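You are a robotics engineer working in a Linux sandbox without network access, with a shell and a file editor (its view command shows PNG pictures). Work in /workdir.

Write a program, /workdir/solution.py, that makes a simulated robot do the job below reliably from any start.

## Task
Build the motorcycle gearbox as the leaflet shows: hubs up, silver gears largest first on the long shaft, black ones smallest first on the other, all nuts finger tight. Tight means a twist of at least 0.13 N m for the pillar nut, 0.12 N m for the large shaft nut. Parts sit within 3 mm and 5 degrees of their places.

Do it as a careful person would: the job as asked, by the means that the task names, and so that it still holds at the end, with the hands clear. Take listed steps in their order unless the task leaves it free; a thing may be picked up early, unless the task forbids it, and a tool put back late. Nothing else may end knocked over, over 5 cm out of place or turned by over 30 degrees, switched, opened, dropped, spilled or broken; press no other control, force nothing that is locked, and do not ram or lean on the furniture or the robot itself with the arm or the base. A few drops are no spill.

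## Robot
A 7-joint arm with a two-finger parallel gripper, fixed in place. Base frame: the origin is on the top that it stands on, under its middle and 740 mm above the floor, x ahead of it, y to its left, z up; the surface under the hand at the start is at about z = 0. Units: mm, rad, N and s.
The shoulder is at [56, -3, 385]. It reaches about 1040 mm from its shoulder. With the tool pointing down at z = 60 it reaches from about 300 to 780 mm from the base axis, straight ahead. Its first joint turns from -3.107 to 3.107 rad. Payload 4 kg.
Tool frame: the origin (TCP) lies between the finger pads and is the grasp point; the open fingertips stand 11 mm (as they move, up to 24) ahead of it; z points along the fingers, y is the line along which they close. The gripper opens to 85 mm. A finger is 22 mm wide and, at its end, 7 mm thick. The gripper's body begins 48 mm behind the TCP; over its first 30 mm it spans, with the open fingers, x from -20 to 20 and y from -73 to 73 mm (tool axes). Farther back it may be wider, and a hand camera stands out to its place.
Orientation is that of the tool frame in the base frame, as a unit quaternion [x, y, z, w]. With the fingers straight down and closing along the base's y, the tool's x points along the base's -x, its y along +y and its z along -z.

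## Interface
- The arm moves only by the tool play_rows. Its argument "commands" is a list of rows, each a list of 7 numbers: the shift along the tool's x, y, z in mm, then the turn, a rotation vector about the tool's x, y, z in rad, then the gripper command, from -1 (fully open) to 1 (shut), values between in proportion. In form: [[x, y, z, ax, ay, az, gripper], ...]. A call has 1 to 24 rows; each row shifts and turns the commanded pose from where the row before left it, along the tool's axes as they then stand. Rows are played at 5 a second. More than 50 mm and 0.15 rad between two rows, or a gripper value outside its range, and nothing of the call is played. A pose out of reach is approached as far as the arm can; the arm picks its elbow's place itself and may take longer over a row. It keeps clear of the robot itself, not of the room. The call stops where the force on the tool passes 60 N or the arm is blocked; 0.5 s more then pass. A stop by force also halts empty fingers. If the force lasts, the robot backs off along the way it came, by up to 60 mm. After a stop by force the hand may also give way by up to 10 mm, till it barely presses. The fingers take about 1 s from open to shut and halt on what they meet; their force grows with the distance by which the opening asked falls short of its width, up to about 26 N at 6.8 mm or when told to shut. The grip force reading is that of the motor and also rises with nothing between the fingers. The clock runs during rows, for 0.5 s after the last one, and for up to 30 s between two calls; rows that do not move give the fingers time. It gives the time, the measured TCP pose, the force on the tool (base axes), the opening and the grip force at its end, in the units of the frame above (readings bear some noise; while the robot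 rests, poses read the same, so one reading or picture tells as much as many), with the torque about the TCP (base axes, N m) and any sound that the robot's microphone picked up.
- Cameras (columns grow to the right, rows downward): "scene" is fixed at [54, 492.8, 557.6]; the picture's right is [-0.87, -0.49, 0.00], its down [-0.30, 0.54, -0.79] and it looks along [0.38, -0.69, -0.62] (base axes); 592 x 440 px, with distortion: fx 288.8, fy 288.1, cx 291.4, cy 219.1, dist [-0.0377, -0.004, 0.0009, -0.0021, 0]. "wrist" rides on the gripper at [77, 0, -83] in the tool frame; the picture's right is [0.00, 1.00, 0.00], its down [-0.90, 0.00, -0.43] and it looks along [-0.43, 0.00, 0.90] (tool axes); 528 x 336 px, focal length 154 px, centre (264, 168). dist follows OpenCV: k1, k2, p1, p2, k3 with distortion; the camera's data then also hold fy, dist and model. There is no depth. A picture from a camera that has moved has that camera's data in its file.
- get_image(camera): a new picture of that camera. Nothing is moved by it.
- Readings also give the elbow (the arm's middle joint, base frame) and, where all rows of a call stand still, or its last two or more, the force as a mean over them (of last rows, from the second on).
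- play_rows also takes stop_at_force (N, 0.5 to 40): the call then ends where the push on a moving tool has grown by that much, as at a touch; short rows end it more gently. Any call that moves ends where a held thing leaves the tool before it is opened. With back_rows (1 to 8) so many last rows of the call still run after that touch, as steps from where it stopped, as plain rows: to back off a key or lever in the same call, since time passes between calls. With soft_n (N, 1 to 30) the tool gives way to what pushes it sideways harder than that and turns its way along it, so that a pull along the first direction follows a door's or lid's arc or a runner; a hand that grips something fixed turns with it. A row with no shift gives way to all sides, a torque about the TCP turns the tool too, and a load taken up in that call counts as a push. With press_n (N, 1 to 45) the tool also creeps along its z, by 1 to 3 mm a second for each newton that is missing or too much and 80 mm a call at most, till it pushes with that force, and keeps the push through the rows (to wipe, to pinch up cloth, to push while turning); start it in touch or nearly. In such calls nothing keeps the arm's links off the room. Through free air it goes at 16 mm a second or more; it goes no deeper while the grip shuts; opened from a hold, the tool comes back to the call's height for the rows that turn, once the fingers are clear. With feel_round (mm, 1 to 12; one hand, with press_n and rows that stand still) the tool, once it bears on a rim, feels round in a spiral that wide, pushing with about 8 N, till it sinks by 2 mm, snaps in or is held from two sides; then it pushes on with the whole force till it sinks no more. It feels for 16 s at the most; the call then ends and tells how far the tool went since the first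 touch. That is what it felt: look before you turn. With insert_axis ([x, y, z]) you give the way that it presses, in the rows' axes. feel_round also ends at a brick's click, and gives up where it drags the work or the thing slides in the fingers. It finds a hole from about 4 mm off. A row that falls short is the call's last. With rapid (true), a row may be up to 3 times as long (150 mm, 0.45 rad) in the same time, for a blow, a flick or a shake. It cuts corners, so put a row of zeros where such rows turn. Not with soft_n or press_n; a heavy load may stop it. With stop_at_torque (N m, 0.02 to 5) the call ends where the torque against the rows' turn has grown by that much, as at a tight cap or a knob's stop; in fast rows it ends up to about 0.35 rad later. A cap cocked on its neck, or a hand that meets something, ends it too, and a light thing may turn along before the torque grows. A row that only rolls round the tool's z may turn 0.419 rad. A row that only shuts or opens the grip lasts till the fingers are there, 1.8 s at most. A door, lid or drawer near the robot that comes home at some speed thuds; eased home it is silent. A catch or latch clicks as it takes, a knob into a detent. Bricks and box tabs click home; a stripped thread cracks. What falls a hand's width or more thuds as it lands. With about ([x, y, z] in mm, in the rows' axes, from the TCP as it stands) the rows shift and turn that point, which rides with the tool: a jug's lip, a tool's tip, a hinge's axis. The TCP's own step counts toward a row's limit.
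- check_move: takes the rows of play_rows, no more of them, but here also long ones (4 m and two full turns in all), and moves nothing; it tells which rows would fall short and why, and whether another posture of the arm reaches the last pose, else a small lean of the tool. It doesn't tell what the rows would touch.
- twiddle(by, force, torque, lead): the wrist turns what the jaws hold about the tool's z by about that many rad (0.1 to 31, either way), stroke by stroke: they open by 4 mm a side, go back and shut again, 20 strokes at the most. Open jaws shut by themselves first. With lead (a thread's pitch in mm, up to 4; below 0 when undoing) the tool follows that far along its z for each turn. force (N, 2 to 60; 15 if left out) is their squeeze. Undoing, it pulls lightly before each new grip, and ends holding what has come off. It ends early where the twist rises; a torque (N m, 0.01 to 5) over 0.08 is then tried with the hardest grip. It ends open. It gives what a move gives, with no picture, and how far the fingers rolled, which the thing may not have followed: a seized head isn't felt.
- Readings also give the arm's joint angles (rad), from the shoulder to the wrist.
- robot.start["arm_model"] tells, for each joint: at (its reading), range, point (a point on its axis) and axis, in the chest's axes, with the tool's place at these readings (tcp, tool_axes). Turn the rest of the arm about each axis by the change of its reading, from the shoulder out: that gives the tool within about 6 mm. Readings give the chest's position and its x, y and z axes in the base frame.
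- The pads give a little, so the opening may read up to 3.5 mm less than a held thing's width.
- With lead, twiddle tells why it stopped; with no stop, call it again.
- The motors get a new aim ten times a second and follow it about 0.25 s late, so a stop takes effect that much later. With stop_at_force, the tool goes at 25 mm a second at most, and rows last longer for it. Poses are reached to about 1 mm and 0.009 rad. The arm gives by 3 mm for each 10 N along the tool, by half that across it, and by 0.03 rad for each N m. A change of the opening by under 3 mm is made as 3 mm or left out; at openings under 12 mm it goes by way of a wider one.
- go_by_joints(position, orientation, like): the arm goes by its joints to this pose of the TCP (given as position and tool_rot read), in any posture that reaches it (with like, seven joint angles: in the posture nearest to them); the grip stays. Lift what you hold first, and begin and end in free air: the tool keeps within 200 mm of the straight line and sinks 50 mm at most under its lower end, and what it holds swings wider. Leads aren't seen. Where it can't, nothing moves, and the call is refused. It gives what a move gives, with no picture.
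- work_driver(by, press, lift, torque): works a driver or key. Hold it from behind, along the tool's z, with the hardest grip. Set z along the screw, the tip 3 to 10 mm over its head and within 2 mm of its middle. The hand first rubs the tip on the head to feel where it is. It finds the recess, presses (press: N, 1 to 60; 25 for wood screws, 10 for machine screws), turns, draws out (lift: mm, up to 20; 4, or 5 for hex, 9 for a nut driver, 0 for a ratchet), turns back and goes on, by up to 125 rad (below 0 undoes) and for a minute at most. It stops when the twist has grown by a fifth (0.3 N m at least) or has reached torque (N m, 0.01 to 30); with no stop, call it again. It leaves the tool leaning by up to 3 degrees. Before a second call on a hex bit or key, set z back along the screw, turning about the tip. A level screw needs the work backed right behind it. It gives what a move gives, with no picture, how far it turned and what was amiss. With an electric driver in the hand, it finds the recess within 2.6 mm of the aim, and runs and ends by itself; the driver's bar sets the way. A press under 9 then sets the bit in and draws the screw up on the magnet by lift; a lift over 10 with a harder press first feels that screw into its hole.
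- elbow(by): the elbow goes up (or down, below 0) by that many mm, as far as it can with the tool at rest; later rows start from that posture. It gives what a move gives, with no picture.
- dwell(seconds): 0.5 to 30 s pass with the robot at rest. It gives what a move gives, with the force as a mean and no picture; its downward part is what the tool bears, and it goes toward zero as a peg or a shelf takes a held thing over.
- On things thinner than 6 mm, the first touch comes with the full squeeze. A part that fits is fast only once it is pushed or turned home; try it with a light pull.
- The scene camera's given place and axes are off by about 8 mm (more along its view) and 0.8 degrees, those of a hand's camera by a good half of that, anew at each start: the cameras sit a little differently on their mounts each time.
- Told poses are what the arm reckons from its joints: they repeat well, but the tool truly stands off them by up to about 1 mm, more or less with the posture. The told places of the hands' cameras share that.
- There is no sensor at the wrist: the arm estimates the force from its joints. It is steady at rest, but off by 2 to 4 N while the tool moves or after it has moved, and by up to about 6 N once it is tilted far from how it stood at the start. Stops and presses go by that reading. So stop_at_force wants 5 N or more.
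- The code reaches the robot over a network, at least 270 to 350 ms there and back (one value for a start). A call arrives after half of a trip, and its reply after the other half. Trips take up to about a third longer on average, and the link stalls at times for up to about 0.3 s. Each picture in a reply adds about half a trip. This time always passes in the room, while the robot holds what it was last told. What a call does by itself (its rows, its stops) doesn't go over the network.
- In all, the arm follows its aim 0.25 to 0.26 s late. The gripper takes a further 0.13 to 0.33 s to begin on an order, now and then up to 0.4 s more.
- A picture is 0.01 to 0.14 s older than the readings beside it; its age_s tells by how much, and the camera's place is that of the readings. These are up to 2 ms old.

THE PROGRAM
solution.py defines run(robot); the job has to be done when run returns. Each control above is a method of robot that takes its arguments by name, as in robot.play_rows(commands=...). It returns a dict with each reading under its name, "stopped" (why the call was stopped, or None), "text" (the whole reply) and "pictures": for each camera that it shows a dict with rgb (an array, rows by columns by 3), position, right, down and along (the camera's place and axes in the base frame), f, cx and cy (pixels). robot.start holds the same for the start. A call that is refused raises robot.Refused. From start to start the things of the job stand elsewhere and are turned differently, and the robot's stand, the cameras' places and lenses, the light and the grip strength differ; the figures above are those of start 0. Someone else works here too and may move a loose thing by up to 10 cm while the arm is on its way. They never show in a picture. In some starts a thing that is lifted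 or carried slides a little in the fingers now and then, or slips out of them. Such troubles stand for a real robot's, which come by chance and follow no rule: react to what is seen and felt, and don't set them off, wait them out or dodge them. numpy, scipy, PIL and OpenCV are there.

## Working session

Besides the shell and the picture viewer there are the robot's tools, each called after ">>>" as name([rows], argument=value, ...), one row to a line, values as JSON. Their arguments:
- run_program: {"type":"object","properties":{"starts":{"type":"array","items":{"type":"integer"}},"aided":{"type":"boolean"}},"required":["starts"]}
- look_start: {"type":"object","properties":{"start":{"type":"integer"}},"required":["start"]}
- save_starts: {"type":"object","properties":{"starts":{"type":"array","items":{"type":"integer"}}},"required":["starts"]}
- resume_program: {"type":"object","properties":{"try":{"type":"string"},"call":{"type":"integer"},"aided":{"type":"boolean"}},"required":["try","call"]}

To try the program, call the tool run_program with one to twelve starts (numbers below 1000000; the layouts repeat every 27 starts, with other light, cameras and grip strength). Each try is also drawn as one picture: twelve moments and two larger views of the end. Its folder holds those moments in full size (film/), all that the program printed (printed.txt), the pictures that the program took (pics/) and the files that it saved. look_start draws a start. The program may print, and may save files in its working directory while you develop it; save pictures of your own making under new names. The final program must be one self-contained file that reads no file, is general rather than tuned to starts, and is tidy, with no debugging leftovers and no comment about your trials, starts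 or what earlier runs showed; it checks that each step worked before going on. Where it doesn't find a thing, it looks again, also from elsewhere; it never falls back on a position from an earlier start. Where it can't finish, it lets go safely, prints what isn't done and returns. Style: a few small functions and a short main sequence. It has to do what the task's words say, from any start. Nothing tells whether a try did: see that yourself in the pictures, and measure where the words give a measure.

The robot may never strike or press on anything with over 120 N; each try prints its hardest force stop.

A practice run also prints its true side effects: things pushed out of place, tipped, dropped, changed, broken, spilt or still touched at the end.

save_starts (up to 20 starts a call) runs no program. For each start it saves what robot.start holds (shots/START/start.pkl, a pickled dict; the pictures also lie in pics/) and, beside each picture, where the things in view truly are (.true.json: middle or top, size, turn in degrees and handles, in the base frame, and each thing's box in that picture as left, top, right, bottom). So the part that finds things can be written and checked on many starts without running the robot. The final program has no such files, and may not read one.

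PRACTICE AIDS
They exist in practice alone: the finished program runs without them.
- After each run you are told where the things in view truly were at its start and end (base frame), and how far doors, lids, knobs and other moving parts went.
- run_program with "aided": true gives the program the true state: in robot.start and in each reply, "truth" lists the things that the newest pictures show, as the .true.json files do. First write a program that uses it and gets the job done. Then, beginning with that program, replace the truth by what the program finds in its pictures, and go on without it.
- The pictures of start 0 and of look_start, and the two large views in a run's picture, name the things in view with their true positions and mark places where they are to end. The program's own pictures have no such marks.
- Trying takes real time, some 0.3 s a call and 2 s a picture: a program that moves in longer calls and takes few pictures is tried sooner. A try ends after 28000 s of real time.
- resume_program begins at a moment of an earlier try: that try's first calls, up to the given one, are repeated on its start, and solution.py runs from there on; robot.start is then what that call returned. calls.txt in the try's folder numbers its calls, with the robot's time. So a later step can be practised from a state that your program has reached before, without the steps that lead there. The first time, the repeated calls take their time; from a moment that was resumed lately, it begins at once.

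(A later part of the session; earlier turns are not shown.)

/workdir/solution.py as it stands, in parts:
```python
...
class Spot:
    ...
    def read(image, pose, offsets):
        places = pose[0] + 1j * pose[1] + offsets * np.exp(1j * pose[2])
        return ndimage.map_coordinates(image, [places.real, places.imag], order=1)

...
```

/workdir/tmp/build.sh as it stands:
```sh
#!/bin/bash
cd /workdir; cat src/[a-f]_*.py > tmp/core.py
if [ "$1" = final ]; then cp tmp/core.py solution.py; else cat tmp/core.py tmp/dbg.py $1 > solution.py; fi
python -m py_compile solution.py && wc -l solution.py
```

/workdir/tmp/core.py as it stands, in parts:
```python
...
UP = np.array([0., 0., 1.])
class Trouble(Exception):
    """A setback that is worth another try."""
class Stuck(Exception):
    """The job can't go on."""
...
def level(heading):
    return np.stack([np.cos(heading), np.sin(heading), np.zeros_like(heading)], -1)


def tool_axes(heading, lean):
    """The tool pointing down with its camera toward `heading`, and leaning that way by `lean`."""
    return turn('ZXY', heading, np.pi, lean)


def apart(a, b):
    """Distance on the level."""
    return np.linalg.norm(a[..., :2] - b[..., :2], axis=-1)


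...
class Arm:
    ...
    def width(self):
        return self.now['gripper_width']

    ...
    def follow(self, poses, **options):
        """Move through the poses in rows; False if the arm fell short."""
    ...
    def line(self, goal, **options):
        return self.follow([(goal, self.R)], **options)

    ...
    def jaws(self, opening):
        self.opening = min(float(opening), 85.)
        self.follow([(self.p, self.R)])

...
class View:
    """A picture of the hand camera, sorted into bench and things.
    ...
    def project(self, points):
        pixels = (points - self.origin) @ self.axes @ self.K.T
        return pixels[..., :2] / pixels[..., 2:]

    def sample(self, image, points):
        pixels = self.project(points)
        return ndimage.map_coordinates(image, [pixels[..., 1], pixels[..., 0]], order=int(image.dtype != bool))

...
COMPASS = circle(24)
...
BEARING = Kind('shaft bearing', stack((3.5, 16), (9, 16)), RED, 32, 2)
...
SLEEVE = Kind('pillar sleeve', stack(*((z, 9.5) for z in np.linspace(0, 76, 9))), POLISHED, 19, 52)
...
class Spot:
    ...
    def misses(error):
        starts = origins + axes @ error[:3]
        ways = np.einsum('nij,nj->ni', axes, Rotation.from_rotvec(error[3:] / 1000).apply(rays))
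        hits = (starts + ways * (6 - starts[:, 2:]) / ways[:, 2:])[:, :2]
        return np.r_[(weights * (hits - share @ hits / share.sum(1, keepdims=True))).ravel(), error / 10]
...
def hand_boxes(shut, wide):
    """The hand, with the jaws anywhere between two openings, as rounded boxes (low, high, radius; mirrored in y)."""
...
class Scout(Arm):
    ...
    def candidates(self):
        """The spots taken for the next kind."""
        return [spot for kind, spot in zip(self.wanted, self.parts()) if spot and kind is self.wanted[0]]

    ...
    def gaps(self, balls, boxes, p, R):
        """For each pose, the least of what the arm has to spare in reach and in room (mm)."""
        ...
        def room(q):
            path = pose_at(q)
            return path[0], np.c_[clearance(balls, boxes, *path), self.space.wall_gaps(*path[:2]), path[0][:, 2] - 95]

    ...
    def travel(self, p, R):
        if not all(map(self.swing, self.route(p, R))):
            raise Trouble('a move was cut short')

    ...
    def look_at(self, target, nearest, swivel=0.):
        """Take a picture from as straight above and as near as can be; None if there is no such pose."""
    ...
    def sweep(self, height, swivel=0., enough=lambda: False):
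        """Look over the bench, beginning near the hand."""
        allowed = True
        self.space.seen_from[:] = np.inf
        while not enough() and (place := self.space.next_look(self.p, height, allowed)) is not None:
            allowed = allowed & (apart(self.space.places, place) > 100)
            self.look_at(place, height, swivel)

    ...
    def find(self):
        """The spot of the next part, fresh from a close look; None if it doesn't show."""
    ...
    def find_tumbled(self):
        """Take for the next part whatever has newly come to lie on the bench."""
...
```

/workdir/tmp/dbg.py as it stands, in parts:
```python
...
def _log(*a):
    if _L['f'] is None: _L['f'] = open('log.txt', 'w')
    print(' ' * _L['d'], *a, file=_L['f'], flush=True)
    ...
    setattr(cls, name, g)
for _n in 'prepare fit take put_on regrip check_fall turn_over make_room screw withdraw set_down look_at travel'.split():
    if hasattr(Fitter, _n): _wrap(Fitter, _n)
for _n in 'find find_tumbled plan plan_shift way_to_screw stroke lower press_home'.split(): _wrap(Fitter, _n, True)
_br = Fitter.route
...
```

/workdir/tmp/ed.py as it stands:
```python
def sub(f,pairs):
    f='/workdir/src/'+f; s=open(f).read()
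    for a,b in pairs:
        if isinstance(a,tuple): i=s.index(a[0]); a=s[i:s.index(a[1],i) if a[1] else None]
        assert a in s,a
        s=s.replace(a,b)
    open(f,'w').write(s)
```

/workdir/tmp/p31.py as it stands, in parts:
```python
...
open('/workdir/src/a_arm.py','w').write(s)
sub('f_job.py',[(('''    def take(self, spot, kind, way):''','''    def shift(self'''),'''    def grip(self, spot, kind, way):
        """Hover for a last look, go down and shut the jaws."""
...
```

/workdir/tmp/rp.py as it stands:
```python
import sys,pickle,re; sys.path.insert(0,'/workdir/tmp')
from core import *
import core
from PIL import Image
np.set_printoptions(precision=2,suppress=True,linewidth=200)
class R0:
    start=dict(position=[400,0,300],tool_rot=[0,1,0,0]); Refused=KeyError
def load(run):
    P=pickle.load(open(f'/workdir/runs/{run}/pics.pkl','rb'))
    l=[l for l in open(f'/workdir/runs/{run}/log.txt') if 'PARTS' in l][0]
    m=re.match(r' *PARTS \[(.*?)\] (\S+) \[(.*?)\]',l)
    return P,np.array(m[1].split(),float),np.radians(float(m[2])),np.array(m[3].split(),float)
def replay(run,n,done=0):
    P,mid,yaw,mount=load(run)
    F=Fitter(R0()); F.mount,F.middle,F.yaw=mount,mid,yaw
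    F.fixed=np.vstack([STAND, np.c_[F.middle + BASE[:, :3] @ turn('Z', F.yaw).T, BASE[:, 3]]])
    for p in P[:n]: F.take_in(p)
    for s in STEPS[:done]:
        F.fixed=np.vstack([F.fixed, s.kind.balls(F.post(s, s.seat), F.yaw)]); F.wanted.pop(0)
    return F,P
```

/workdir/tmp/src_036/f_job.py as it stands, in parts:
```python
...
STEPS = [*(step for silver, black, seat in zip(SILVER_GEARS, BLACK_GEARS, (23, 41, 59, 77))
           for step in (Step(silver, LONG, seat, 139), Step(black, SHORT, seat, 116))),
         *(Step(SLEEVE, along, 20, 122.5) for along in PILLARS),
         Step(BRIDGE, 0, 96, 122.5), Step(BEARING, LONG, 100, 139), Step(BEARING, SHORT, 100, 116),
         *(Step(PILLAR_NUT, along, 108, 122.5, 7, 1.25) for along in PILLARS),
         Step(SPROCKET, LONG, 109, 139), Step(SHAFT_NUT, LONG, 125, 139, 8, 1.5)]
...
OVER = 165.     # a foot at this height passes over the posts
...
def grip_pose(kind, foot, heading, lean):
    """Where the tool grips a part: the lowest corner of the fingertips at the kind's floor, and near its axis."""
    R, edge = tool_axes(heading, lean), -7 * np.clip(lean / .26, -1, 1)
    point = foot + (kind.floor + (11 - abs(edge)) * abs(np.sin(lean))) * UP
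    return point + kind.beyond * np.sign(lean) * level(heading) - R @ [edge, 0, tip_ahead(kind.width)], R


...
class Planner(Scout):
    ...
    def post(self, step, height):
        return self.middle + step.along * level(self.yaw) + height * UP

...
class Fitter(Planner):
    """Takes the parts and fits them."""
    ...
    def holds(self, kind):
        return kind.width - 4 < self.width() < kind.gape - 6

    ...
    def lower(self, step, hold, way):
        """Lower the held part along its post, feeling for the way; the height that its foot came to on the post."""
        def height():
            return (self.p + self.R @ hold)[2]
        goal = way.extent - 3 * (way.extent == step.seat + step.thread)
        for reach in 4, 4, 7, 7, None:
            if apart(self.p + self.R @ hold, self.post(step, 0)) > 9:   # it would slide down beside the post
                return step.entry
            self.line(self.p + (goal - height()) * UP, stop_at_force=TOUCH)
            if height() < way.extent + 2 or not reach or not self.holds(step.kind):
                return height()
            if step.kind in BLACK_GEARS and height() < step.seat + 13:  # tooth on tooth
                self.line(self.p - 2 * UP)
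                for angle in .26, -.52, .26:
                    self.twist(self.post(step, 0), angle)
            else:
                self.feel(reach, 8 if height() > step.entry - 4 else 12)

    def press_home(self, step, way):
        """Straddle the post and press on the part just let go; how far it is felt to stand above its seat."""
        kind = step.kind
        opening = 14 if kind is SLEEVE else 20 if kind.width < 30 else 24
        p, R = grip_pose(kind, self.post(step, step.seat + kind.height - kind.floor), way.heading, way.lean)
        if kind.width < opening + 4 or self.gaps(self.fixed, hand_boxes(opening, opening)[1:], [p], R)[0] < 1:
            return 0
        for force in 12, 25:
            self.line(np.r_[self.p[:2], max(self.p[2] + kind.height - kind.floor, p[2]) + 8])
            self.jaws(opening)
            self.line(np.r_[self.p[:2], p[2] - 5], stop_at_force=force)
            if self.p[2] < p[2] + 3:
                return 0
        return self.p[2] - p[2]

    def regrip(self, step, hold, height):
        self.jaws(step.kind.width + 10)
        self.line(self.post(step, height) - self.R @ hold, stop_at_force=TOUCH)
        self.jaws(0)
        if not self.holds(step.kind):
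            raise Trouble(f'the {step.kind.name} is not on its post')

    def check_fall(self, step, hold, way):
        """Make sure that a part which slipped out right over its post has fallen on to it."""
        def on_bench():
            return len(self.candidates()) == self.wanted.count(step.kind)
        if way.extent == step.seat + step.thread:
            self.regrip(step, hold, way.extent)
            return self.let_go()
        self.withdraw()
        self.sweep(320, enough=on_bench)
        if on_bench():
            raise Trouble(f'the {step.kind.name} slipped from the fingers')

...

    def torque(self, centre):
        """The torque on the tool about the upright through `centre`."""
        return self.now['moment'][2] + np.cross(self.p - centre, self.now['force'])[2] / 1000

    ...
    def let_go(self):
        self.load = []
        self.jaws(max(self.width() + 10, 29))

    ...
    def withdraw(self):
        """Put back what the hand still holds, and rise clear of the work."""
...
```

>>> run_program(starts=[399,400])

```text
start 399: the program ran to its end; ended at 332 s after 121 calls; force stops 0; side effects: none; picture: runs/037_start399/film.png
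truly, at the start (base frame, mm): largest silver gear middle [470.0, 163.0, 9.0], turned 151.0 degrees; smallest black gear middle [-37.0, 285.0, 9.0], turned 134.0 degrees; large silver gear middle [228.0, 25.0, 9.0], turned 169.0 degrees; small black gear middle [111.0, 619.0, 9.0], turned -58.0 degrees; small silver gear middle [298.0, -62.0, 9.0], turned 78.0 degrees; large black gear middle [-138.0, 382.0, 9.0], turned -57.0 degrees; smallest silver gear middle [429.0, -51.0, 9.0], turned -149.0 degrees; largest black gear middle [235.0, 329.0, 9.0], turned -118.0 degrees; pillar sleeve middle [63.0, 425.0, 38.0], turned 104.0 degrees; red shaft bearing middle [327.0, 50.0, 5.0], turned -43.0 degrees; pillar sleeve middle [61.0, 391.0, 10.0], turned 63.0 degrees; red shaft bearing middle [285.0, 126.0, 5.0], turned 59.0 degrees; bearing bridge middle [126.0, 443.0, 6.0], turned -50.0 degrees; front sprocket middle [568.0, 73.0, 8.0], turned 31.0 degrees; pillar nut middle [146.0, 332.0, 6.0], turned 63.0 degrees; pillar nut middle [288.0, 255.0, 6.0], turned 52.0 degrees
truly, at the end (base frame, mm): largest silver gear middle [156.0, 197.0, 32.0], turned -172.0 degrees; large silver gear middle [156.0, 197.0, 50.0], turned 157.0 degrees; small black gear middle [127.0, 227.0, 50.0], turned 179.0 degrees; small silver gear middle [156.0, 198.0, 68.0], turned 85.0 degrees; large black gear middle [-138.0, 382.0, 9.0], turned -57.0 degrees; smallest silver gear middle [429.0, -51.0, 9.0], turned -149.0 degrees; largest black gear middle [235.0, 329.0, 9.0], turned -118.0 degrees; pillar sleeve middle [63.0, 425.0, 38.0], turned 104.0 degrees; red shaft bearing middle [327.0, 50.0, 5.0], turned -43.0 degrees; pillar sleeve middle [61.0, 391.0, 10.0], turned 63.0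 degrees; red shaft bearing middle [285.0, 126.0, 5.0], turned 59.0 degrees; bearing bridge middle [126.0, 443.0, 6.0], turned -50.0 degrees; front sprocket middle [568.0, 73.0, 8.0], turned 31.0 degrees; pillar nut middle [146.0, 332.0, 6.0], turned 63.0 degrees; pillar nut middle [288.0, 255.0, 6.0], turned 52.0 degrees; large shaft nut middle [347.0, -14.0, 6.0], turned 177.0 degrees
Stopped: the robot's own stand leaves no room for the large black gear on its shaft. Not done: large black gear, smallest silver gear, largest black gear, pillar sleeve, pillar sleeve, bearing bridge, shaft bearing, shaft bearing, pillar nut, pillar nut, front sprocket, large shaft nut

start 400: the program ran to its end; ended at 1013 s after 455 calls; force stops 0; side effects: none; picture: runs/037_start400/film.png
truly, at the start (base frame, mm): largest silver gear middle [278.0, -458.0, 9.0], turned 41.0 degrees; smallest black gear middle [629.0, 47.0, 9.0], turned -114.0 degrees; large silver gear middle [27.0, -208.0, 9.0], turned 132.0 degrees; small black gear middle [327.0, 241.0, 9.0], turned -88.0 degrees; small silver gear middle [83.0, -421.0, 9.0], turned 130.0 degrees; large black gear middle [714.0, 81.0, 9.0], turned 64.0 degrees; smallest silver gear middle [226.0, -258.0, 9.0], turned -44.0 degrees; largest black gear middle [508.0, 109.0, 9.0], turned 124.0 degrees; pillar sleeve middle [552.0, 1.0, 50.0], turned -3.0 degrees; red shaft bearing middle [345.0, -173.0, 5.0], turned -4.0 degrees; pillar sleeve middle [397.0, -23.0, 44.0], turned -56.0 degrees; red shaft bearing middle [303.0, -286.0, 5.0], turned -131.0 degrees; bearing bridge middle [524.0, -36.0, 6.0], turned 42.0 degrees; front sprocket middle [174.0, -173.0, 8.0], turned 66.0 degrees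; pillar nut middle [337.0, 117.0, 6.0], turned -87.0 degrees; pillar nut middle [119.0, -262.0, 6.0], turned -71.0 degrees
truly, at the end (base frame, mm): largest silver gear middle [303.0, -50.0, 32.0], turned -3.0 degrees; large silver gear middle [303.0, -50.0, 50.0], turned -100.0 degrees; small silver gear middle [303.0, -50.0, 68.0], turned 163.0 degrees; largest black gear middle [333.0, -20.0, 86.0], turned 141.0 degrees; pillar sleeve middle [268.0, -84.0, 58.0], turned -18.0 degrees; red shaft bearing middle [303.0, -50.0, 104.0], turned 24.0 degrees; pillar sleeve middle [368.0, 15.0, 58.0], turned -26.0 degrees; red shaft bearing middle [333.0, -20.0, 104.0], turned -82.0 degrees; bearing bridge middle [319.0, -35.0, 102.0], turned 45.0 degrees; front sprocket middle [174.0, -173.0, 8.0], turned 66.0 degrees; pillar nut middle [337.0, 117.0, 6.0], turned -87.0 degrees; pillar nut middle [269.0, -85.0, 113.0], turned 159.0 degrees; large shaft nut middle [238.0, -323.0, 6.0], turned -158.0 degrees; leaflet middle [596.0, -213.0, 133.0], turned -139.0 degrees
Stopped: time. Not done: pillar nut, front sprocket, large shaft nut
```

```bash
cd /workdir; cp tmp/final_036.py solution.py; cp -r src tmp/src_036; python - <<'E'
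import re,glob,collections
st=collections.defaultdict(lambda:collections.Counter())
for f in glob.glob('/workdir/runs/03[1257]_*/log.txt'):
    L=open(f).read().split('\n'); part=None
    for i,l in enumerate(L):
        if l.strip().startswith('put_on'): part=l.split('[')[0].strip()[7:]; 
        if 'press_home ->' in l:
            prev=L[i-1]
            k='skipped' if "'stop_at_force': 12" not in prev and "'stop_at_force': 25" not in prev else ('stopped' if 'stopped' in prev else 'NOT stopped')+('25' if ': 25' in prev else '')
            st[part][k+('' if l.strip().endswith('-> 0') else ' excess')]+=1
for p,c in st.items(): print(p,dict(c))
E
grep -h "plan ->" -A0 runs/035_start363/log.txt | cut -c1-100; cat tmp/ed.py; ls tmp/*.py
```

```text
largest silver gear@21 {'skipped': 29, 'NOT stopped': 1}
smallest black gear@-21 {'skipped': 36}
large silver gear@21 {'skipped': 37}
shaft bearing@21 {'stopped': 34, 'NOT stopped': 1}
shaft bearing@-21 {'stopped': 31, 'NOT stopped': 4}
pillar nut@70 {'skipped': 35}
pillar nut@-70 {'skipped': 34}
large shaft nut@21 {'skipped': 34}
small silver gear@21 {'stopped': 18, 'NOT stopped': 3}
largest black gear@-21 {'stopped': 2}
bearing bridge@0 {'stopped': 1}
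large black gear@-21 {'skipped': 1}
small black gear@-21 {'skipped': 1}
  plan -> (gap 15.8 h393 l0 z0.0) (gap 2.7 h30 l0 z61.0)
--
  plan -> (gap 12.2 h164 l0 z0.0) (gap 2.5 h45 l0 z41.0)
--
  plan -> (gap 26.6 h22 l8 z0.1) (gap 2.3 h30 l8 z59.0)
--
  plan -> (gap 29.0 h86 l0 z0.0) (gap 5.7 h0 l0 z41.0)
--
  plan -> (gap 47.8 h20 l0 z0.0) (gap 3.7 h30 l0 z62.0)
--
  plan -> (gap 35.0 h62 l0 z0.0) (gap 6.5 h15 l0 z59.0)
--
  plan -> (gap 21.2 h373 l22 z0.3) (gap 6.5 h30 l22 z77.0)
--
  plan -> (gap 22.5 h401 l-22 z-0.3) (gap 7.5 h0 l-22 z77.0)
--
  plan -> (gap 44.3 h60 l0 z0.0) (gap 5.0 h30 l0 z20.0)
--
  plan -> (gap 13.7 h86 l-38 z-0.3) (gap 6.0 h0 l52 z20.0)
--
  plan -> (gap 39.5 h2 l0 z0.0) (gap 11.8 h0 l0 z96.0)
--
  plan -> (gap 32.2 h25 l0 z0.0) (gap 3.8 h30 l0 z110.0)
--
  plan -> (gap 16.0 h35 l0 z0.0) (gap 3.8 h45 l0 z110.0)
--
  plan -> (gap 21.4 h32 l0 z0.0) (gap 5.0 h30 l0 z115.0)
--
  plan -> (gap 38.7 h29 l8 z0.1) (gap 5.0 h45 l8 z115.0)
--
  plan -> (gap 21.6 h35 l15 z0.3) (gap 7.5 h30 l15 z109.0)
--
  plan -> (gap 18.1 h19 l0 z0.0) (gap 5.6 h30 l0 z133.0)
def sub(f,pairs):
    f='/workdir/src/'+f; s=open(f).read()
    for a,b in pairs:
        if isinstance(a,tuple): i=s.index(a[0]); a=s[i:s.index(a[1],i) if a[1] else None]
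        assert a in s,a
        s=s.replace(a,b)
    open(f,'w').write(s)
tmp/cal.py
tmp/cal2.py
tmp/cal3.py
tmp/cal4.py
tmp/ch1.py
tmp/ch2.py
tmp/ch3.py
tmp/ch4.py
tmp/ch5.py
tmp/ch6.py
tmp/col.py
tmp/collect.py
tmp/core.py
tmp/crop.py
tmp/d1.py
tmp/d10.py
tmp/d11.py
tmp/d12.py
tmp/d13.py
tmp/d14.py
tmp/d15.py
tmp/d16.py
tmp/d2.py
tmp/d3.py
tmp/d4.py
tmp/d5.py
tmp/d6.py
tmp/d7.py
tmp/d8.py
tmp/d9.py
tmp/dbg.py
tmp/dense.py
tmp/ds.py
tmp/e1.py
tmp/e10.py
tmp/e11.py
tmp/e12.py
tmp/e13.py
tmp/e14.py
tmp/e15.py
tmp/e16.py
tmp/e17.py
tmp/e18.py
tmp/e19.py
tmp/e2.py
tmp/e20.py
tmp/e3.py
tmp/e4.py
tmp/e4b.py
tmp/e5.py
tmp/e6.py
tmp/e7.py
tmp/e8.py
tmp/e9.py
tmp/ed.py
tmp/exp9.py
tmp/final_036.py
tmp/geo.py
tmp/kin.py
tmp/lay.py
tmp/lib0.py
tmp/meas.py
tmp/mont.py
tmp/nuts.py
tmp/o1.py
tmp/o2.py
tmp/o3.py
tmp/offs.py
tmp/p28.py
tmp/p29.py
tmp/p30.py
tmp/p31.py
tmp/rp.py
tmp/short.py
tmp/show.py
tmp/slips.py
tmp/sol_collect.py
tmp/stalls.py
tmp/t1.py
tmp/tab.py
tmp/v.py
tmp/x1.py
tmp/x_short.py
tmp/x_tumble.py
```

```bash
cd /workdir/tmp; python - <<'E'
from ed import sub
sub('f_job.py',[
("""            if apart(self.p + self.R @ hold, self.post(step, 0)) > 9:   # it would slide down beside the post
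                return step.entry
""","""            if apart(self.p + self.R @ hold, self.post(step, 0)) > 9:   # it would slide down beside the post
                return step.entry
            if not self.holds(step.kind):
                return height()
"""),
(("    def press_home(","    def regrip("),'''    def press_home(self, step, way):
        """Straddle the post and press on the part just let go, or go as deep as the hand has room;
        how far the part is felt to stand above its seat."""
        kind, hub = step.kind, step.kind.height - step.kind.floor
        opening = 14 if kind is SLEEVE else 20 if kind.width < 30 else 24
        if kind.width < opening + 4:
            return 0
        p, R = grip_pose(kind, self.post(step, step.seat + hub), way.heading, way.lean)
        cramped = self.gaps(self.fixed, hand_boxes(opening, opening)[1:], [p], R)[0] < 1
        goal = p[2] + (way.extent - step.seat - hub if cramped else -5)
        for force in 12, 25:
            self.line(np.r_[self.p[:2], max(self.p[2] + hub, p[2]) + 8])
            self.jaws(opening)
            self.line(np.r_[self.p[:2], goal], stop_at_force=force)
            if self.p[2] < max(p[2], goal) + 3:
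                return 0
        return self.p[2] - p[2]

'''),
(("    def check_fall(","    def torque("),'''    def hover(self, step, hold, way):
        """Go right over the post. A part that slips out on arriving there may still have fallen on to it."""
        R = tool_axes(way.heading, way.lean)
        p = self.post(step, OVER) - R @ hold
        try:
            self.travel(p, R)
        except Trouble:
            if self.holds(step.kind) or np.linalg.norm(self.p - p) > 15:
                raise
            self.let_go()
            self.follow([(p, R)])

    def check_fall(self, step, hold, way):
        """Make sure that a part which slipped out right over its post has fallen on to it."""
        def on_bench():
            return len(self.candidates()) == self.wanted.count(step.kind)
        if way.extent == step.seat + step.thread:
            self.regrip(step, hold, way.extent)
            return self.let_go()
        self.withdraw()
        self.sweep(320, enough=on_bench)
        if on_bench():
            raise Trouble(f'the {step.kind.name} slipped from the fingers')
        return self.hover(step, hold, way)

    def put_on(self, step, hold, way):
        """Bring the held part on to its post and down to its seat, gripping it anew where it hangs."""
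        self.hover(step, hold, way)
        for _ in range(3):
            height, held = self.lower(step, hold, way), self.holds(step.kind)
            if height > step.entry - 4 and held:
                self.misses.append(self.attempt)
                raise Trouble(f'the {step.kind.name} does not go on')
            self.let_go()
            if height > step.entry - 4:
                self.check_fall(step, hold, way)
            if height < step.seat + 2 or not (excess := self.press_home(step, way)):
                return
            self.regrip(step, hold, step.seat + excess)
        raise Stuck(f'the {step.kind.name} does not go down to its seat')

'''),
])
E
grep -n "def holds" -A3 ../src/f_job.py; grep -n "def let_go" -A4 ../src/f_job.py
```

```text
147:    def holds(self, kind):
148-        return kind.width - 4 < self.width() < kind.gape - 6
149-
150-    def grip(self, spot, kind, way):
335:    def let_go(self):
336-        self.load = []
337-        self.jaws(max(self.width() + 10, 29))
338-
339-    def reach_down(self, p, R, height=45):
```

```bash
cd /workdir/tmp; python - <<'E'
from ed import sub
sub('f_job.py',[
("""                raise
            self.let_go()
            self.follow([(p, R)])
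""","""                raise
"""),
("""        self.sweep(320, enough=on_bench)
        if on_bench():
""","""        self.sweep(320, enough=on_bench)
        if not on_bench():
            with suppress(Trouble):
                self.find_tumbled()
        if on_bench():
"""),
])
E
cat > x_drop.py <<'E'

_rng = np.random.default_rng()
_drop = set(_rng.choice([0, 2, 3, 4, 5, 6, 7, 9], 2, replace=False).tolist()) | {int(_rng.choice([11, 12]))}
_put, _travel, _fit = Fitter.put_on, Fitter.travel, Fitter.fit
_S = dict(arm=False, n=0, k=None)
def _put_on(self, step, hold, way):
    k = STEPS.index(step)
    _S['arm'] = k in _drop; _drop.discard(k)
    return _put(self, step, hold, way)
def _tr(self, p, R):
    if not _S['arm']: return _travel(self, p, R)
    _S['arm'] = False
    off = _rng.uniform(.5, 3) * level(np.array(_rng.uniform(0, 6.28)))
    _travel(self, p + off, R)
    _log('DROP', off); self.jaws(self.width() + 14); self.jaws(0)
    raise Trouble('a move was cut short')
def _f(self, step):
    k = STEPS.index(step)
    _S['n'] = _S['n'] + 1 if k == _S['k'] else 0; _S['k'] = k
    if k > 12 or _S['n'] > 3: raise Stuck('test over')
    return _fit(self, step)
Fitter.put_on, Fitter.travel, Fitter.fit = _put_on, _tr, _f
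E
sed -i 's/check_fall turn_over/check_fall hover turn_over/' dbg.py; ./build.sh tmp/x_drop.py
```

```text
1342 solution.py
```

>>> run_program(starts=[363,364,367,374,405,406])

```text
start 363: the program ran to its end; ended at 862 s after 326 calls; force stops 0; side effects: gb gear30 on the floor; picture: runs/038_start363/film.png
truly, at the start (base frame, mm): largest silver gear middle [389.0, 410.0, 9.0], turned 31.0 degrees; smallest black gear middle [-74.0, 341.0, 9.0], turned -164.0 degrees; large silver gear middle [776.0, 202.0, 9.0], turned -72.0 degrees; small black gear middle [58.0, 434.0, 9.0], turned -177.0 degrees; small silver gear middle [378.0, 104.0, 9.0], turned -110.0 degrees; large black gear middle [221.0, 232.0, 9.0], turned 163.0 degrees; smallest silver gear middle [851.0, 227.0, 9.0], turned 69.0 degrees; largest black gear middle [182.0, 93.0, 9.0], turned -78.0 degrees; pillar sleeve middle [292.0, 365.0, 38.0], turned 29.0 degrees; red shaft bearing middle [567.0, 321.0, 5.0], turned -26.0 degrees; pillar sleeve middle [134.0, 247.0, 9.0], turned -6.0 degrees; red shaft bearing middle [652.0, 395.0, 5.0], turned -76.0 degrees; bearing bridge middle [179.0, 314.0, 6.0], turned 2.0 degrees; front sprocket middle [686.0, 473.0, 8.0], turned -86.0 degrees; pillar nut middle [266.0, 411.0, 6.0], turned 24.0 degrees; pillar nut middle [740.0, 267.0, 6.0], turned 141.0 degrees
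truly, at the end (base frame, mm): smallest black gear middle [-74.0, 341.0, 9.0], turned -164.0 degrees; large silver gear middle [776.0, 202.0, 9.0], turned -72.0 degrees; small black gear middle [58.0, 434.0, 9.0], turned -177.0 degrees; small silver gear middle [378.0, 104.0, 9.0], turned -110.0 degrees; large black gear middle [221.0, 232.0, 9.0], turned 163.0 degrees; smallest silver gear middle [851.0, 227.0, 9.0], turned 69.0 degrees; largest black gear middle [182.0, 93.0, 9.0], turned -78.0 degrees; pillar sleeve middle [292.0, 365.0, 38.0], turned 29.0 degrees; red shaft bearing middle [567.0, 321.0, 5.0], turned -26.0 degrees; pillar sleeve middle [134.0, 247.0, 9.0], turned -6.0 degrees; red shaft bearing middle [652.0, 395.0, 5.0], turned -76.0 degrees; bearing bridge middle [179.0, 314.0, 6.0], turned 2.0 degrees; front sprocket middle [686.0, 473.0, 8.0], turned -86.0 degrees; pillar nut middle [266.0, 411.0, 6.0], turned 24.0 degrees; pillar nut middle [740.0, 267.0, 6.0], turned 141.0 degrees; large shaft nut middle [566.0, 402.0, 6.0], turned -42.0 degrees
Stopped: test over. Not done: largest silver gear, smallest black gear, large silver gear, small black gear, small silver gear, large black gear, smallest silver gear, largest black gear, pillar sleeve, pillar sleeve, bearing bridge, shaft bearing, shaft bearing, pillar nut, pillar nut, front sprocket, large shaft nut

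start 364: the program ran to its end; ended at 1089 s after 404 calls; force stops 0; side effects: gb bearing0 on the floor; picture: runs/038_start364/film.png
truly, at the start (base frame, mm): largest silver gear middle [519.0, 8.0, 9.0], turned -163.0 degrees; smallest black gear middle [436.0, 72.0, 9.0], turned -43.0 degrees; large silver gear middle [407.0, -217.0, 9.0], turned 116.0 degrees; small black gear middle [374.0, 157.0, 9.0], turned -81.0 degrees; small silver gear middle [830.0, -156.0, 9.0], turned 11.0 degrees; large black gear middle [151.0, -88.0, 9.0], turned 21.0 degrees; smallest silver gear middle [537.0, -145.0, 9.0], turned -78.0 degrees; largest black gear middle [137.0, 267.0, 9.0], turned -98.0 degrees; pillar sleeve middle [159.0, 112.0, 38.0], turned -58.0 degrees; red shaft bearing middle [787.0, -284.0, 5.0], turned 1.0 degrees; pillar sleeve middle [301.0, 349.0, 38.0], turned 30.0 degrees; red shaft bearing middle [604.0, -300.0, 5.0], turned -159.0 degrees; bearing bridge middle [253.0, 234.0, 6.0], turned 42.0 degrees; front sprocket middle [718.0, -120.0, 8.0], turned -79.0 degrees; pillar nut middle [401.0, 320.0, 6.0], turned -84.0 degrees; pillar nut middle [604.0, -201.0, 6.0], turned 71.0 degrees
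truly, at the end (base frame, mm): largest silver gear middle [404.0, -50.0, 32.0], turned 102.0 degrees; smallest black gear middle [374.0, -21.0, 32.0], turned -34.0 degrees; large silver gear middle [404.0, -51.0, 50.0], turned 137.0 degrees; small black gear middle [374.0, -21.0, 50.0], turned -152.0 degrees; small silver gear middle [404.0, -50.0, 68.0], turned -2.0 degrees; large black gear middle [374.0, -21.0, 68.0], turned 7.0 degrees; smallest silver gear middle [404.0, -50.0, 86.0], turned -67.0 degrees; largest black gear middle [374.0, -21.0, 86.0], turned 160.0 degrees; pillar sleeve middle [339.0, 14.0, 58.0], turned -88.0 degrees; red shaft bearing middle [374.0, -21.0, 104.0], turned -132.0 degrees; bearing bridge middle [389.0, -35.0, 102.0], turned -45.0 degrees; front sprocket middle [718.0, -120.0, 8.0], turned -79.0 degrees; pillar nut middle [401.0, 320.0, 6.0], turned -84.0 degrees; pillar nut middle [604.0, -201.0, 6.0], turned 71.0 degrees; large shaft nut middle [494.0, -231.0, 6.0], turned -164.0 degrees; leaflet middle [651.0, 171.0, 133.0], turned -45.0 degrees
Stopped: test over. Not done: pillar nut, pillar nut, front sprocket, large shaft nut

start 367: the program ran to its end; ended at 389 s after 158 calls; force stops 0; side effects: none; picture: runs/038_start367/film.png
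truly, at the start (base frame, mm): largest silver gear middle [242.0, -147.0, 9.0], turned -172.0 degrees; smallest black gear middle [402.0, -206.0, 9.0], turned 126.0 degrees; large silver gear middle [496.0, -53.0, 9.0], turned 12.0 degrees; small black gear middle [679.0, -384.0, 9.0], turned 55.0 degrees; small silver gear middle [500.0, -332.0, 9.0], turned -56.0 degrees; large black gear middle [892.0, -486.0, 9.0], turned 57.0 degrees; smallest silver gear middle [190.0, -231.0, 9.0], turned -125.0 degrees; largest black gear middle [987.0, -44.0, 9.0], turned -113.0 degrees; pillar sleeve middle [910.0, -191.0, 38.0], turned 90.0 degrees; red shaft bearing middle [168.0, -327.0, 5.0], turned 161.0 degrees; pillar sleeve middle [863.0, -175.0, 38.0], turned -42.0 degrees; red shaft bearing middle [326.0, -220.0, 5.0], turned -147.0 degrees; bearing bridge middle [716.0, -297.0, 6.0], turned 12.0 degrees; front sprocket middle [338.0, -346.0, 8.0], turned 73.0 degrees; pillar nut middle [590.0, -89.0, 6.0], turned -179.0 degrees; pillar nut middle [342.0, -147.0, 6.0], turned -78.0 degrees
truly, at the end (base frame, mm): largest silver gear middle [529.0, -200.0, 32.0], turned -165.0 degrees; smallest black gear middle [571.0, -200.0, 32.0], turned 127.0 degrees; large silver gear middle [529.0, -200.0, 50.0], turned -16.0 degrees; small black gear middle [584.0, 40.0, 9.0], turned 167.0 degrees; small silver gear middle [500.0, -332.0, 9.0], turned -56.0 degrees; large black gear middle [892.0, -486.0, 9.0], turned 57.0 degrees; smallest silver gear middle [190.0, -231.0, 9.0], turned -125.0 degrees; largest black gear middle [987.0, -44.0, 9.0], turned -113.0 degrees; pillar sleeve middle [910.0, -191.0, 38.0], turned 90.0 degrees; red shaft bearing middle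 [168.0, -327.0, 5.0], turned 161.0 degrees; pillar sleeve middle [863.0, -175.0, 38.0], turned -42.0 degrees; red shaft bearing middle [326.0, -220.0, 5.0], turned -147.0 degrees; bearing bridge middle [716.0, -297.0, 6.0], turned 12.0 degrees; front sprocket middle [338.0, -346.0, 8.0], turned 73.0 degrees; pillar nut middle [590.0, -89.0, 6.0], turned -179.0 degrees; pillar nut middle [342.0, -147.0, 6.0], turned -78.0 degrees
Stopped: test over. Not done: small black gear, small silver gear, large black gear, smallest silver gear, largest black gear, pillar sleeve, pillar sleeve, bearing bridge, shaft bearing, shaft bearing, pillar nut, pillar nut, front sprocket, large shaft nut

start 374: the program ran to its end; ended at 276 s after 123 calls; force stops 0; side effects: none; picture: runs/038_start374/film.png
truly, at the start (base frame, mm): largest silver gear middle [294.0, -123.0, 9.0], turned 169.0 degrees; smallest black gear middle [689.0, 383.0, 9.0], turned 38.0 degrees; large silver gear middle [452.0, -37.0, 9.0], turned 151.0 degrees; small black gear middle [422.0, 273.0, 9.0], turned 20.0 degrees; small silver gear middle [701.0, 102.0, 9.0], turned 168.0 degrees; large black gear middle [645.0, 165.0, 9.0], turned -49.0 degrees; smallest silver gear middle [387.0, -202.0, 9.0], turned -143.0 degrees; largest black gear middle [642.0, 331.0, 9.0], turned -98.0 degrees; pillar sleeve middle [742.0, 260.0, 10.0], turned -128.0 degrees; red shaft bearing middle [582.0, 66.0, 5.0], turned -119.0 degrees; pillar sleeve middle [754.0, 423.0, 38.0], turned 44.0 degrees; red shaft bearing middle [290.0, 70.0, 5.0], turned 94.0 degrees; bearing bridge middle [789.0, 208.0, 6.0], turned 49.0 degrees; front sprocket middle [552.0, -55.0, 8.0], turned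 -130.0 degrees; pillar nut middle [701.0, 451.0, 6.0], turned 108.0 degrees; pillar nut middle [512.0, 10.0, 6.0], turned 110.0 degrees
truly, at the end (base frame, mm): largest silver gear middle [515.0, 162.0, 32.0], turned -146.0 degrees; smallest black gear middle [545.0, 192.0, 32.0], turned 59.0 degrees; large silver gear middle [448.0, 428.0, 9.0], turned -161.0 degrees; small black gear middle [418.0, 276.0, 9.0], turned 33.0 degrees; small silver gear middle [701.0, 102.0, 9.0], turned 168.0 degrees; large black gear middle [645.0, 165.0, 9.0], turned -49.0 degrees; smallest silver gear middle [387.0, -202.0, 9.0], turned -143.0 degrees; largest black gear middle [642.0, 331.0, 9.0], turned -98.0 degrees; pillar sleeve middle [742.0, 260.0, 10.0], turned -128.0 degrees; red shaft bearing middle [582.0, 66.0, 5.0], turned -119.0 degrees; pillar sleeve middle [754.0, 423.0, 38.0], turned 44.0 degrees; red shaft bearing middle [290.0, 70.0, 5.0], turned 94.0 degrees; bearing bridge middle [789.0, 208.0, 6.0], turned 49.0 degrees; front sprocket middle [552.0, -55.0, 8.0], turned -130.0 degrees; pillar nut middle [701.0, 451.0, 6.0], turned 108.0 degrees; pillar nut middle [512.0, 10.0, 6.0], turned 110.0 degrees
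Stopped: test over. Not done: large silver gear, small black gear, small silver gear, large black gear, smallest silver gear, largest black gear, pillar sleeve, pillar sleeve, bearing bridge, shaft bearing, shaft bearing, pillar nut, pillar nut, front sprocket, large shaft nut

start 405: the program ran to its end; ended at 939 s after 418 calls; force stops 0; side effects: none; picture: runs/038_start405/film.png
truly, at the start (base frame, mm): largest silver gear middle [700.0, -286.0, 9.0], turned 57.0 degrees; smallest black gear middle [549.0, -51.0, 9.0], turned 83.0 degrees; large silver gear middle [598.0, -228.0, 9.0], turned 105.0 degrees; small black gear middle [330.0, 30.0, 9.0], turned -36.0 degrees; small silver gear middle [763.0, -445.0, 9.0], turned 126.0 degrees; large black gear middle [419.0, 256.0, 9.0], turned -178.0 degrees; smallest silver gear middle [774.0, -338.0, 9.0], turned -135.0 degrees; largest black gear middle [265.0, -187.0, 9.0], turned -143.0 degrees; pillar sleeve middle [448.0, 147.0, 38.0], turned -106.0 degrees; red shaft bearing middle [602.0, 2.0, 5.0], turned -146.0 degrees; pillar sleeve middle [498.0, 130.0, 38.0], turned -178.0 degrees; red shaft bearing middle [605.0, -126.0, 5.0], turned 41.0 degrees; bearing bridge middle [487.0, 73.0, 6.0], turned 178.0 degrees; front sprocket middle [844.0, -225.0, 8.0], turned 110.0 degrees; pillar nut middle [217.0, 320.0, 6.0], turned 98.0 degrees; pillar nut middle [628.0, -443.0, 6.0], turned 143.0 degrees
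truly, at the end (base frame, mm): largest silver gear middle [474.0, -121.0, 32.0], turned 60.0 degrees; smallest black gear middle [445.0, -91.0, 32.0], turned 67.0 degrees; large silver gear middle [474.0, -121.0, 50.0], turned 113.0 degrees; small black gear middle [445.0, -91.0, 50.0], turned -89.0 degrees; small silver gear middle [474.0, -121.0, 68.0], turned 113.0 degrees; large black gear middle [445.0, -91.0, 68.0], turned 4.0 degrees; smallest silver gear middle [475.0, -121.0, 86.0], turned -130.0 degrees; largest black gear middle [445.0, -91.0, 86.0], turned -109.0 degrees; pillar sleeve middle [410.0, -57.0, 58.0], turned -144.0 degrees; red shaft bearing middle [475.0, -121.0, 104.0], turned -67.0 degrees; pillar sleeve middle [509.0, -156.0, 58.0], turned -148.0 degrees; red shaft bearing middle [448.0, -90.0, 116.0], turned 26.0 degrees; bearing bridge middle [460.0, -106.0, 102.0], turned 135.0 degrees; pillar nut middle [217.0, 320.0, 6.0], turned 98.0 degrees; pillar nut middle [628.0, -443.0, 6.0], turned 143.0 degrees; large shaft nut middle [642.0, -30.0, 6.0], turned 30.0 degrees
Stopped: test over. Not done: shaft bearing, pillar nut, pillar nut, front sprocket, large shaft nut

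start 406: the program ran to its end; ended at 526 s after 231 calls; force stops 0; side effects: none; picture: runs/038_start406/film.png
truly, at the start (base frame, mm): largest silver gear middle [324.0, -270.0, 9.0], turned -103.0 degrees; smallest black gear middle [360.0, -159.0, 9.0], turned 22.0 degrees; large silver gear middle [163.0, -307.0, 9.0], turned 89.0 degrees; small black gear middle [755.0, 52.0, 9.0], turned -89.0 degrees; small silver gear middle [-7.0, -164.0, 9.0], turned -69.0 degrees; large black gear middle [469.0, 40.0, 9.0], turned 115.0 degrees; smallest silver gear middle [87.0, -376.0, 9.0], turned -122.0 degrees; largest black gear middle [191.0, 126.0, 9.0], turned 127.0 degrees; pillar sleeve middle [584.0, 194.0, 38.0], turned 64.0 degrees; red shaft bearing middle [434.0, -52.0, 5.0], turned -91.0 degrees; pillar sleeve middle [514.0, 200.0, 38.0], turned 147.0 degrees; red shaft bearing middle [106.0, -237.0, 5.0], turned -74.0 degrees; bearing bridge middle [608.0, 258.0, 6.0], turned -69.0 degrees; front sprocket middle [313.0, -498.0, 8.0], turned 40.0 degrees; pillar nut middle [248.0, -233.0, 6.0], turned 104.0 degrees; large shaft nut middle [213.0, -363.0, 6.0], turned 139.0 degrees
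truly, at the end (base frame, mm): largest silver gear middle [303.0, -50.0, 32.0], turned -33.0 degrees; large silver gear middle [303.0, -50.0, 50.0], turned 166.0 degrees; small black gear middle [307.0, -4.0, 38.0], turned -51.0 degrees; small silver gear middle [-7.0, -164.0, 9.0], turned -69.0 degrees; large black gear middle [469.0, 40.0, 9.0], turned 115.0 degrees; smallest silver gear middle [87.0, -376.0, 9.0], turned -122.0 degrees; largest black gear middle [191.0, 126.0, 9.0], turned 127.0 degrees; pillar sleeve middle [584.0, 194.0, 38.0], turned 64.0 degrees; red shaft bearing middle [434.0, -52.0, 5.0], turned -91.0 degrees; pillar sleeve middle [514.0, 200.0, 38.0], turned 147.0 degrees; red shaft bearing middle [106.0, -237.0, 5.0], turned -74.0 degrees; bearing bridge middle [608.0, 258.0, 6.0], turned -69.0 degrees; front sprocket middle [313.0, -498.0, 8.0], turned 40.0 degrees; pillar nut middle [248.0, -233.0, 6.0], turned 104.0 degrees; large shaft nut middle [213.0, -363.0, 6.0], turned 139.0 degrees; assembly lube tub middle [891.0, -14.0, 52.0], turned -118.0 degrees
Stopped: test over. Not done: small black gear, small silver gear, large black gear, smallest silver gear, largest black gear, pillar sleeve, pillar sleeve, bearing bridge, shaft bearing, shaft bearing, pillar nut, pillar nut, front sprocket, large shaft nut
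```

```bash
cd /workdir; tmp/build.sh final; for r in runs/038_*; do echo "== $r"; grep -E "DROP|TROUBLE|CRASH|check_fall|regrip|press_home|^ DONE|find_tumbled" $r/log.txt | awk '/DROP/{p=1} p{print} /DONE/{p=0}' | sed 's/\[call.*//; s/(gap.*//; s/  */ /g' | cut -c1-70 | tr '\n' ';'; echo; done
```

```text
1251 solution.py
== runs/038_start363
 DROP [-0. -2.6 0. ]; check_fall largest silver gear@21 [ 0. -0. 34.8] ; find_tumbled -> <largest silver gear [137.7 119.2 0. ] y0 s7 n1>; TROUBLE the largest silver gear slipped from the fingers; find_tumbled -> <largest silver gear [-40. 240. 0.] y0 s5 n1>; TROUBLE the fingers missed the largest silver gear; find_tumbled -> <largest silver gear [-64.8 238.4 0. ] y0 s5 n1>; TROUBLE the fingers missed the largest silver gear; find_tumbled -> <largest silver gear [-45.1 238.3 0. ] y0 s5 n1>; TROUBLE the fingers missed the largest silver gear;
== runs/038_start364
 DROP [ 2.2 -0.4 0. ]; check_fall large silver gear@21 [ 5.4 -0. 35.7] ; TROUBLE the large silver gear is not in sight; press_home -> 0; DONE large silver gear@21 []; DROP [ 0.1 -2.7 0. ]; check_fall small silver gear@21 [-10.1 -0. 35.4] ; regrip small silver gear@21 [-10.1 -0. 35.4] 59.00 ; press_home -> 0; DONE small silver gear@21 []; DROP [0.2 2.9 0. ]; check_fall shaft bearing@21 [-7.8 -0. 26.2] ; TROUBLE the shaft bearing is not in sight; press_home -> 0; DONE shaft bearing@21 [];
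== runs/038_start367
 DROP [1.7 1.3 0. ]; check_fall small black gear@-21 [10.1 -0. 35.4] ; regrip small black gear@-21 [10.1 -0. 35.4] 41.00 ; TROUBLE the small black gear is not on its post; TROUBLE the fingers missed the small black gear; TROUBLE the fingers missed the small black gear; TROUBLE there is no room to fit the small black gear;
== runs/038_start374
 DROP [-0.7 2.1 0. ]; check_fall large silver gear@21 [ 5.4 -0. 35.7] ; TROUBLE the large silver gear slipped from the fingers; TROUBLE the fingers missed the large silver gear; TROUBLE the fingers missed the large silver gear; TROUBLE there is no room to fit the large silver gear;
== runs/038_start405
 DROP [ 1.3 -2. 0. ]; check_fall large silver gear@21 [ 5.4 -0. 35.7] ; TROUBLE the large silver gear is not in sight; press_home -> 0; DONE large silver gear@21 []; DROP [ 0.6 -0.5 0. ]; check_fall largest black gear@-21 [ 0. -0. 34.8] ; regrip largest black gear@-21 [ 0. -0. 34.8] 77.00 ; press_home -> 0; DONE largest black gear@-21 []; DROP [ 1.8 -0.8 0. ]; check_fall shaft bearing@-21 [ 0. -0. 25.3] ; TROUBLE the shaft bearing slipped from the fingers; TROUBLE the shaft bearing is not in sight; TROUBLE the shaft bearing is not in sight; TROUBLE the shaft bearing is not in sight;
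== runs/038_start406
 DROP [0.5 0.3 0. ]; check_fall small black gear@-21 [ 0. -0. 34.8] ; regrip small black gear@-21 [ 0. -0. 34.8] 41.00 ; TROUBLE the small black gear is not on its post; TROUBLE the small black gear is not in sight; TROUBLE the small black gear is not in sight; TROUBLE the small black gear is not in sight;
```

```bash
cd /workdir/tmp; export OMP_NUM_THREADS=1; n=$(grep -n "check_fall shaft" ../runs/038_start405/log.txt | cut -d: -f1); sed -n "$n,+14p" ../runs/038_start405/log.txt | grep -v travel | cut -c1-130; cat > e21.py <<'E'
from rp import *
ims=[]
for run,lo in (('038_start405',-60),('038_start364',-30),('037_start400',-6)):
    P,mid,yaw,m=load(run)
    for along in (21,-21):
        t=mid+along*level(np.array(yaw))+109*UP; out=[]
        for i in range(len(P)+lo,len(P)):
            o=np.array(P[i]['position']); d=o-t
            if d[2]>100 and np.hypot(*d[:2])<.75*d[2] and np.linalg.norm(d)<330:
                v=View(P[i],m); pts=t+np.vstack([r*COMPASS for r in (10,12,14)])
                px=v.project(pts)
                if v.sample(~v.fingers,pts).all() and px.min()>5:
                    out.append((i,round(np.linalg.norm(d)),round(v.sample(v.red,pts).mean(),2),round(v.sample(v.blue,pts).mean(),2)))
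                    if len(out)==1: ims.append(cv2.resize(cv2.getRectSubPix(P[i]['rgb'],(60,60),tuple(map(float,v.project(t)))),None,fx=4,fy=4,interpolation=cv2.INTER_CUBIC))
        print(run,along,out[:6])
Image.fromarray(np.hstack(ims)).save('m.png')
E
python e21.py
```

```text
   check_fall shaft bearing@-21 [ 0.  -0.  25.3] (gap 3.8 h345 l0 z110.0) [call 294 t=685 pic 65]
    withdraw  [call 294 t=685 pic 65]
     . 295 1r  p=[446.  -90.5 194.9] F=[-1.   1.2 -0.6] Mz=0.02 w=28.8 q3=0.0 
    TROUBLE the shaft bearing slipped from the fingers
 withdraw  [call 295 t=686 pic 65]
 fit shaft bearing@-21 [call 295 t=686 pic 65]
   look_at [ 370.8 -128.8    0. ] 195.00 0 [call 295 t=686 pic 65]
   look_at [ 300. -104.    0.] 320 0 [call 298 t=690 pic 66]
   look_at [260. 168.   0.] 320 0 [call 300 t=694 pic 67]
   look_at [412. 264.   0.] 320 0 [call 302 t=698 pic 68]
   look_at [556.  48.   0.] 320 0 [call 304 t=701 pic 69]
038_start405 21 [(70, 228, np.float64(0.6), np.float64(0.0)), (87, 222, np.float64(0.18), np.float64(0.0)), (118, 237, np.float64(0.29), np.float64(0.0))]
038_start405 -21 [(70, 246, np.float64(0.15), np.float64(0.07)), (87, 232, np.float64(0.36), np.float64(0.0)), (105, 232, np.float64(0.07), np.float64(0.19)), (118, 236, np.float64(0.31), np.float64(0.0))]
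038_start364 21 [(70, 212, np.float64(0.0), np.float64(0.64))]
038_start364 -21 [(70, 216, np.float64(0.0), np.float64(0.82))]
037_start400 21 []
037_start400 -21 []
```

View /workdir/tmp/m.png

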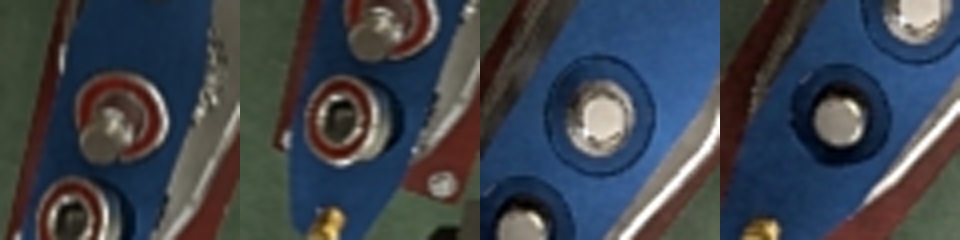

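```bash
cd /workdir/tmp; python - <<'E'
from ed import sub
sub('f_job.py',[
(("    def check_fall(","    def put_on("),'''    def astray(self, step):
        """Whether a fallen part has missed its post: a bearing's pocket is bare, another part shows on the bench."""
        def on_bench():
            return len(self.candidates()) == self.wanted.count(step.kind)
        if step.kind is BEARING:
            top = self.post(step, step.seat + BEARING.height)
            view = self.look_at(top, 220)
            return not view or view.sample(view.blue, top + 12 * COMPASS).mean() > .4
        self.sweep(320, enough=on_bench)
        if not self.find():
            with suppress(Trouble):
                self.find_tumbled()
        return on_bench()

    def check_fall(self, step, hold, way):
        """Make sure that a part which slipped out right over its post has fallen on to it; by a grip if there is room."""
        if way.extent == step.seat + step.thread:
            self.regrip(step, hold, way.extent)
            self.let_go()
        else:
            self.withdraw()
            if self.astray(step):
                raise Trouble(f'the {step.kind.name} slipped from the fingers')
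            print(f'The {step.kind.name} slipped out over its post and is taken to have fallen on to it.')
            self.hover(step, hold, way)

'''),
])
s=open('x_drop.py').read()
s=s.replace("_drop = set(_rng.choice([0, 2, 3, 4, 5, 6, 7, 9], 2, replace=False).tolist()) | {int(_rng.choice([11, 12]))}","STEPS[:] = STEPS[8:11] + [STEPS[12], STEPS[11]] + STEPS[:8] + STEPS[13:]\n_drop = {3, 4}").replace('k > 12','k > 4').replace("_S['n'] > 3","_S['n'] > 1").replace('uniform(.5, 3)','uniform(1, 2.5)')
open('x_drop2.py','w').write(s)
E
sed -i "s/'find find_tumbled /'find astray find_tumbled /" dbg.py; ./build.sh tmp/x_drop2.py
```

```text
1353 solution.py
```

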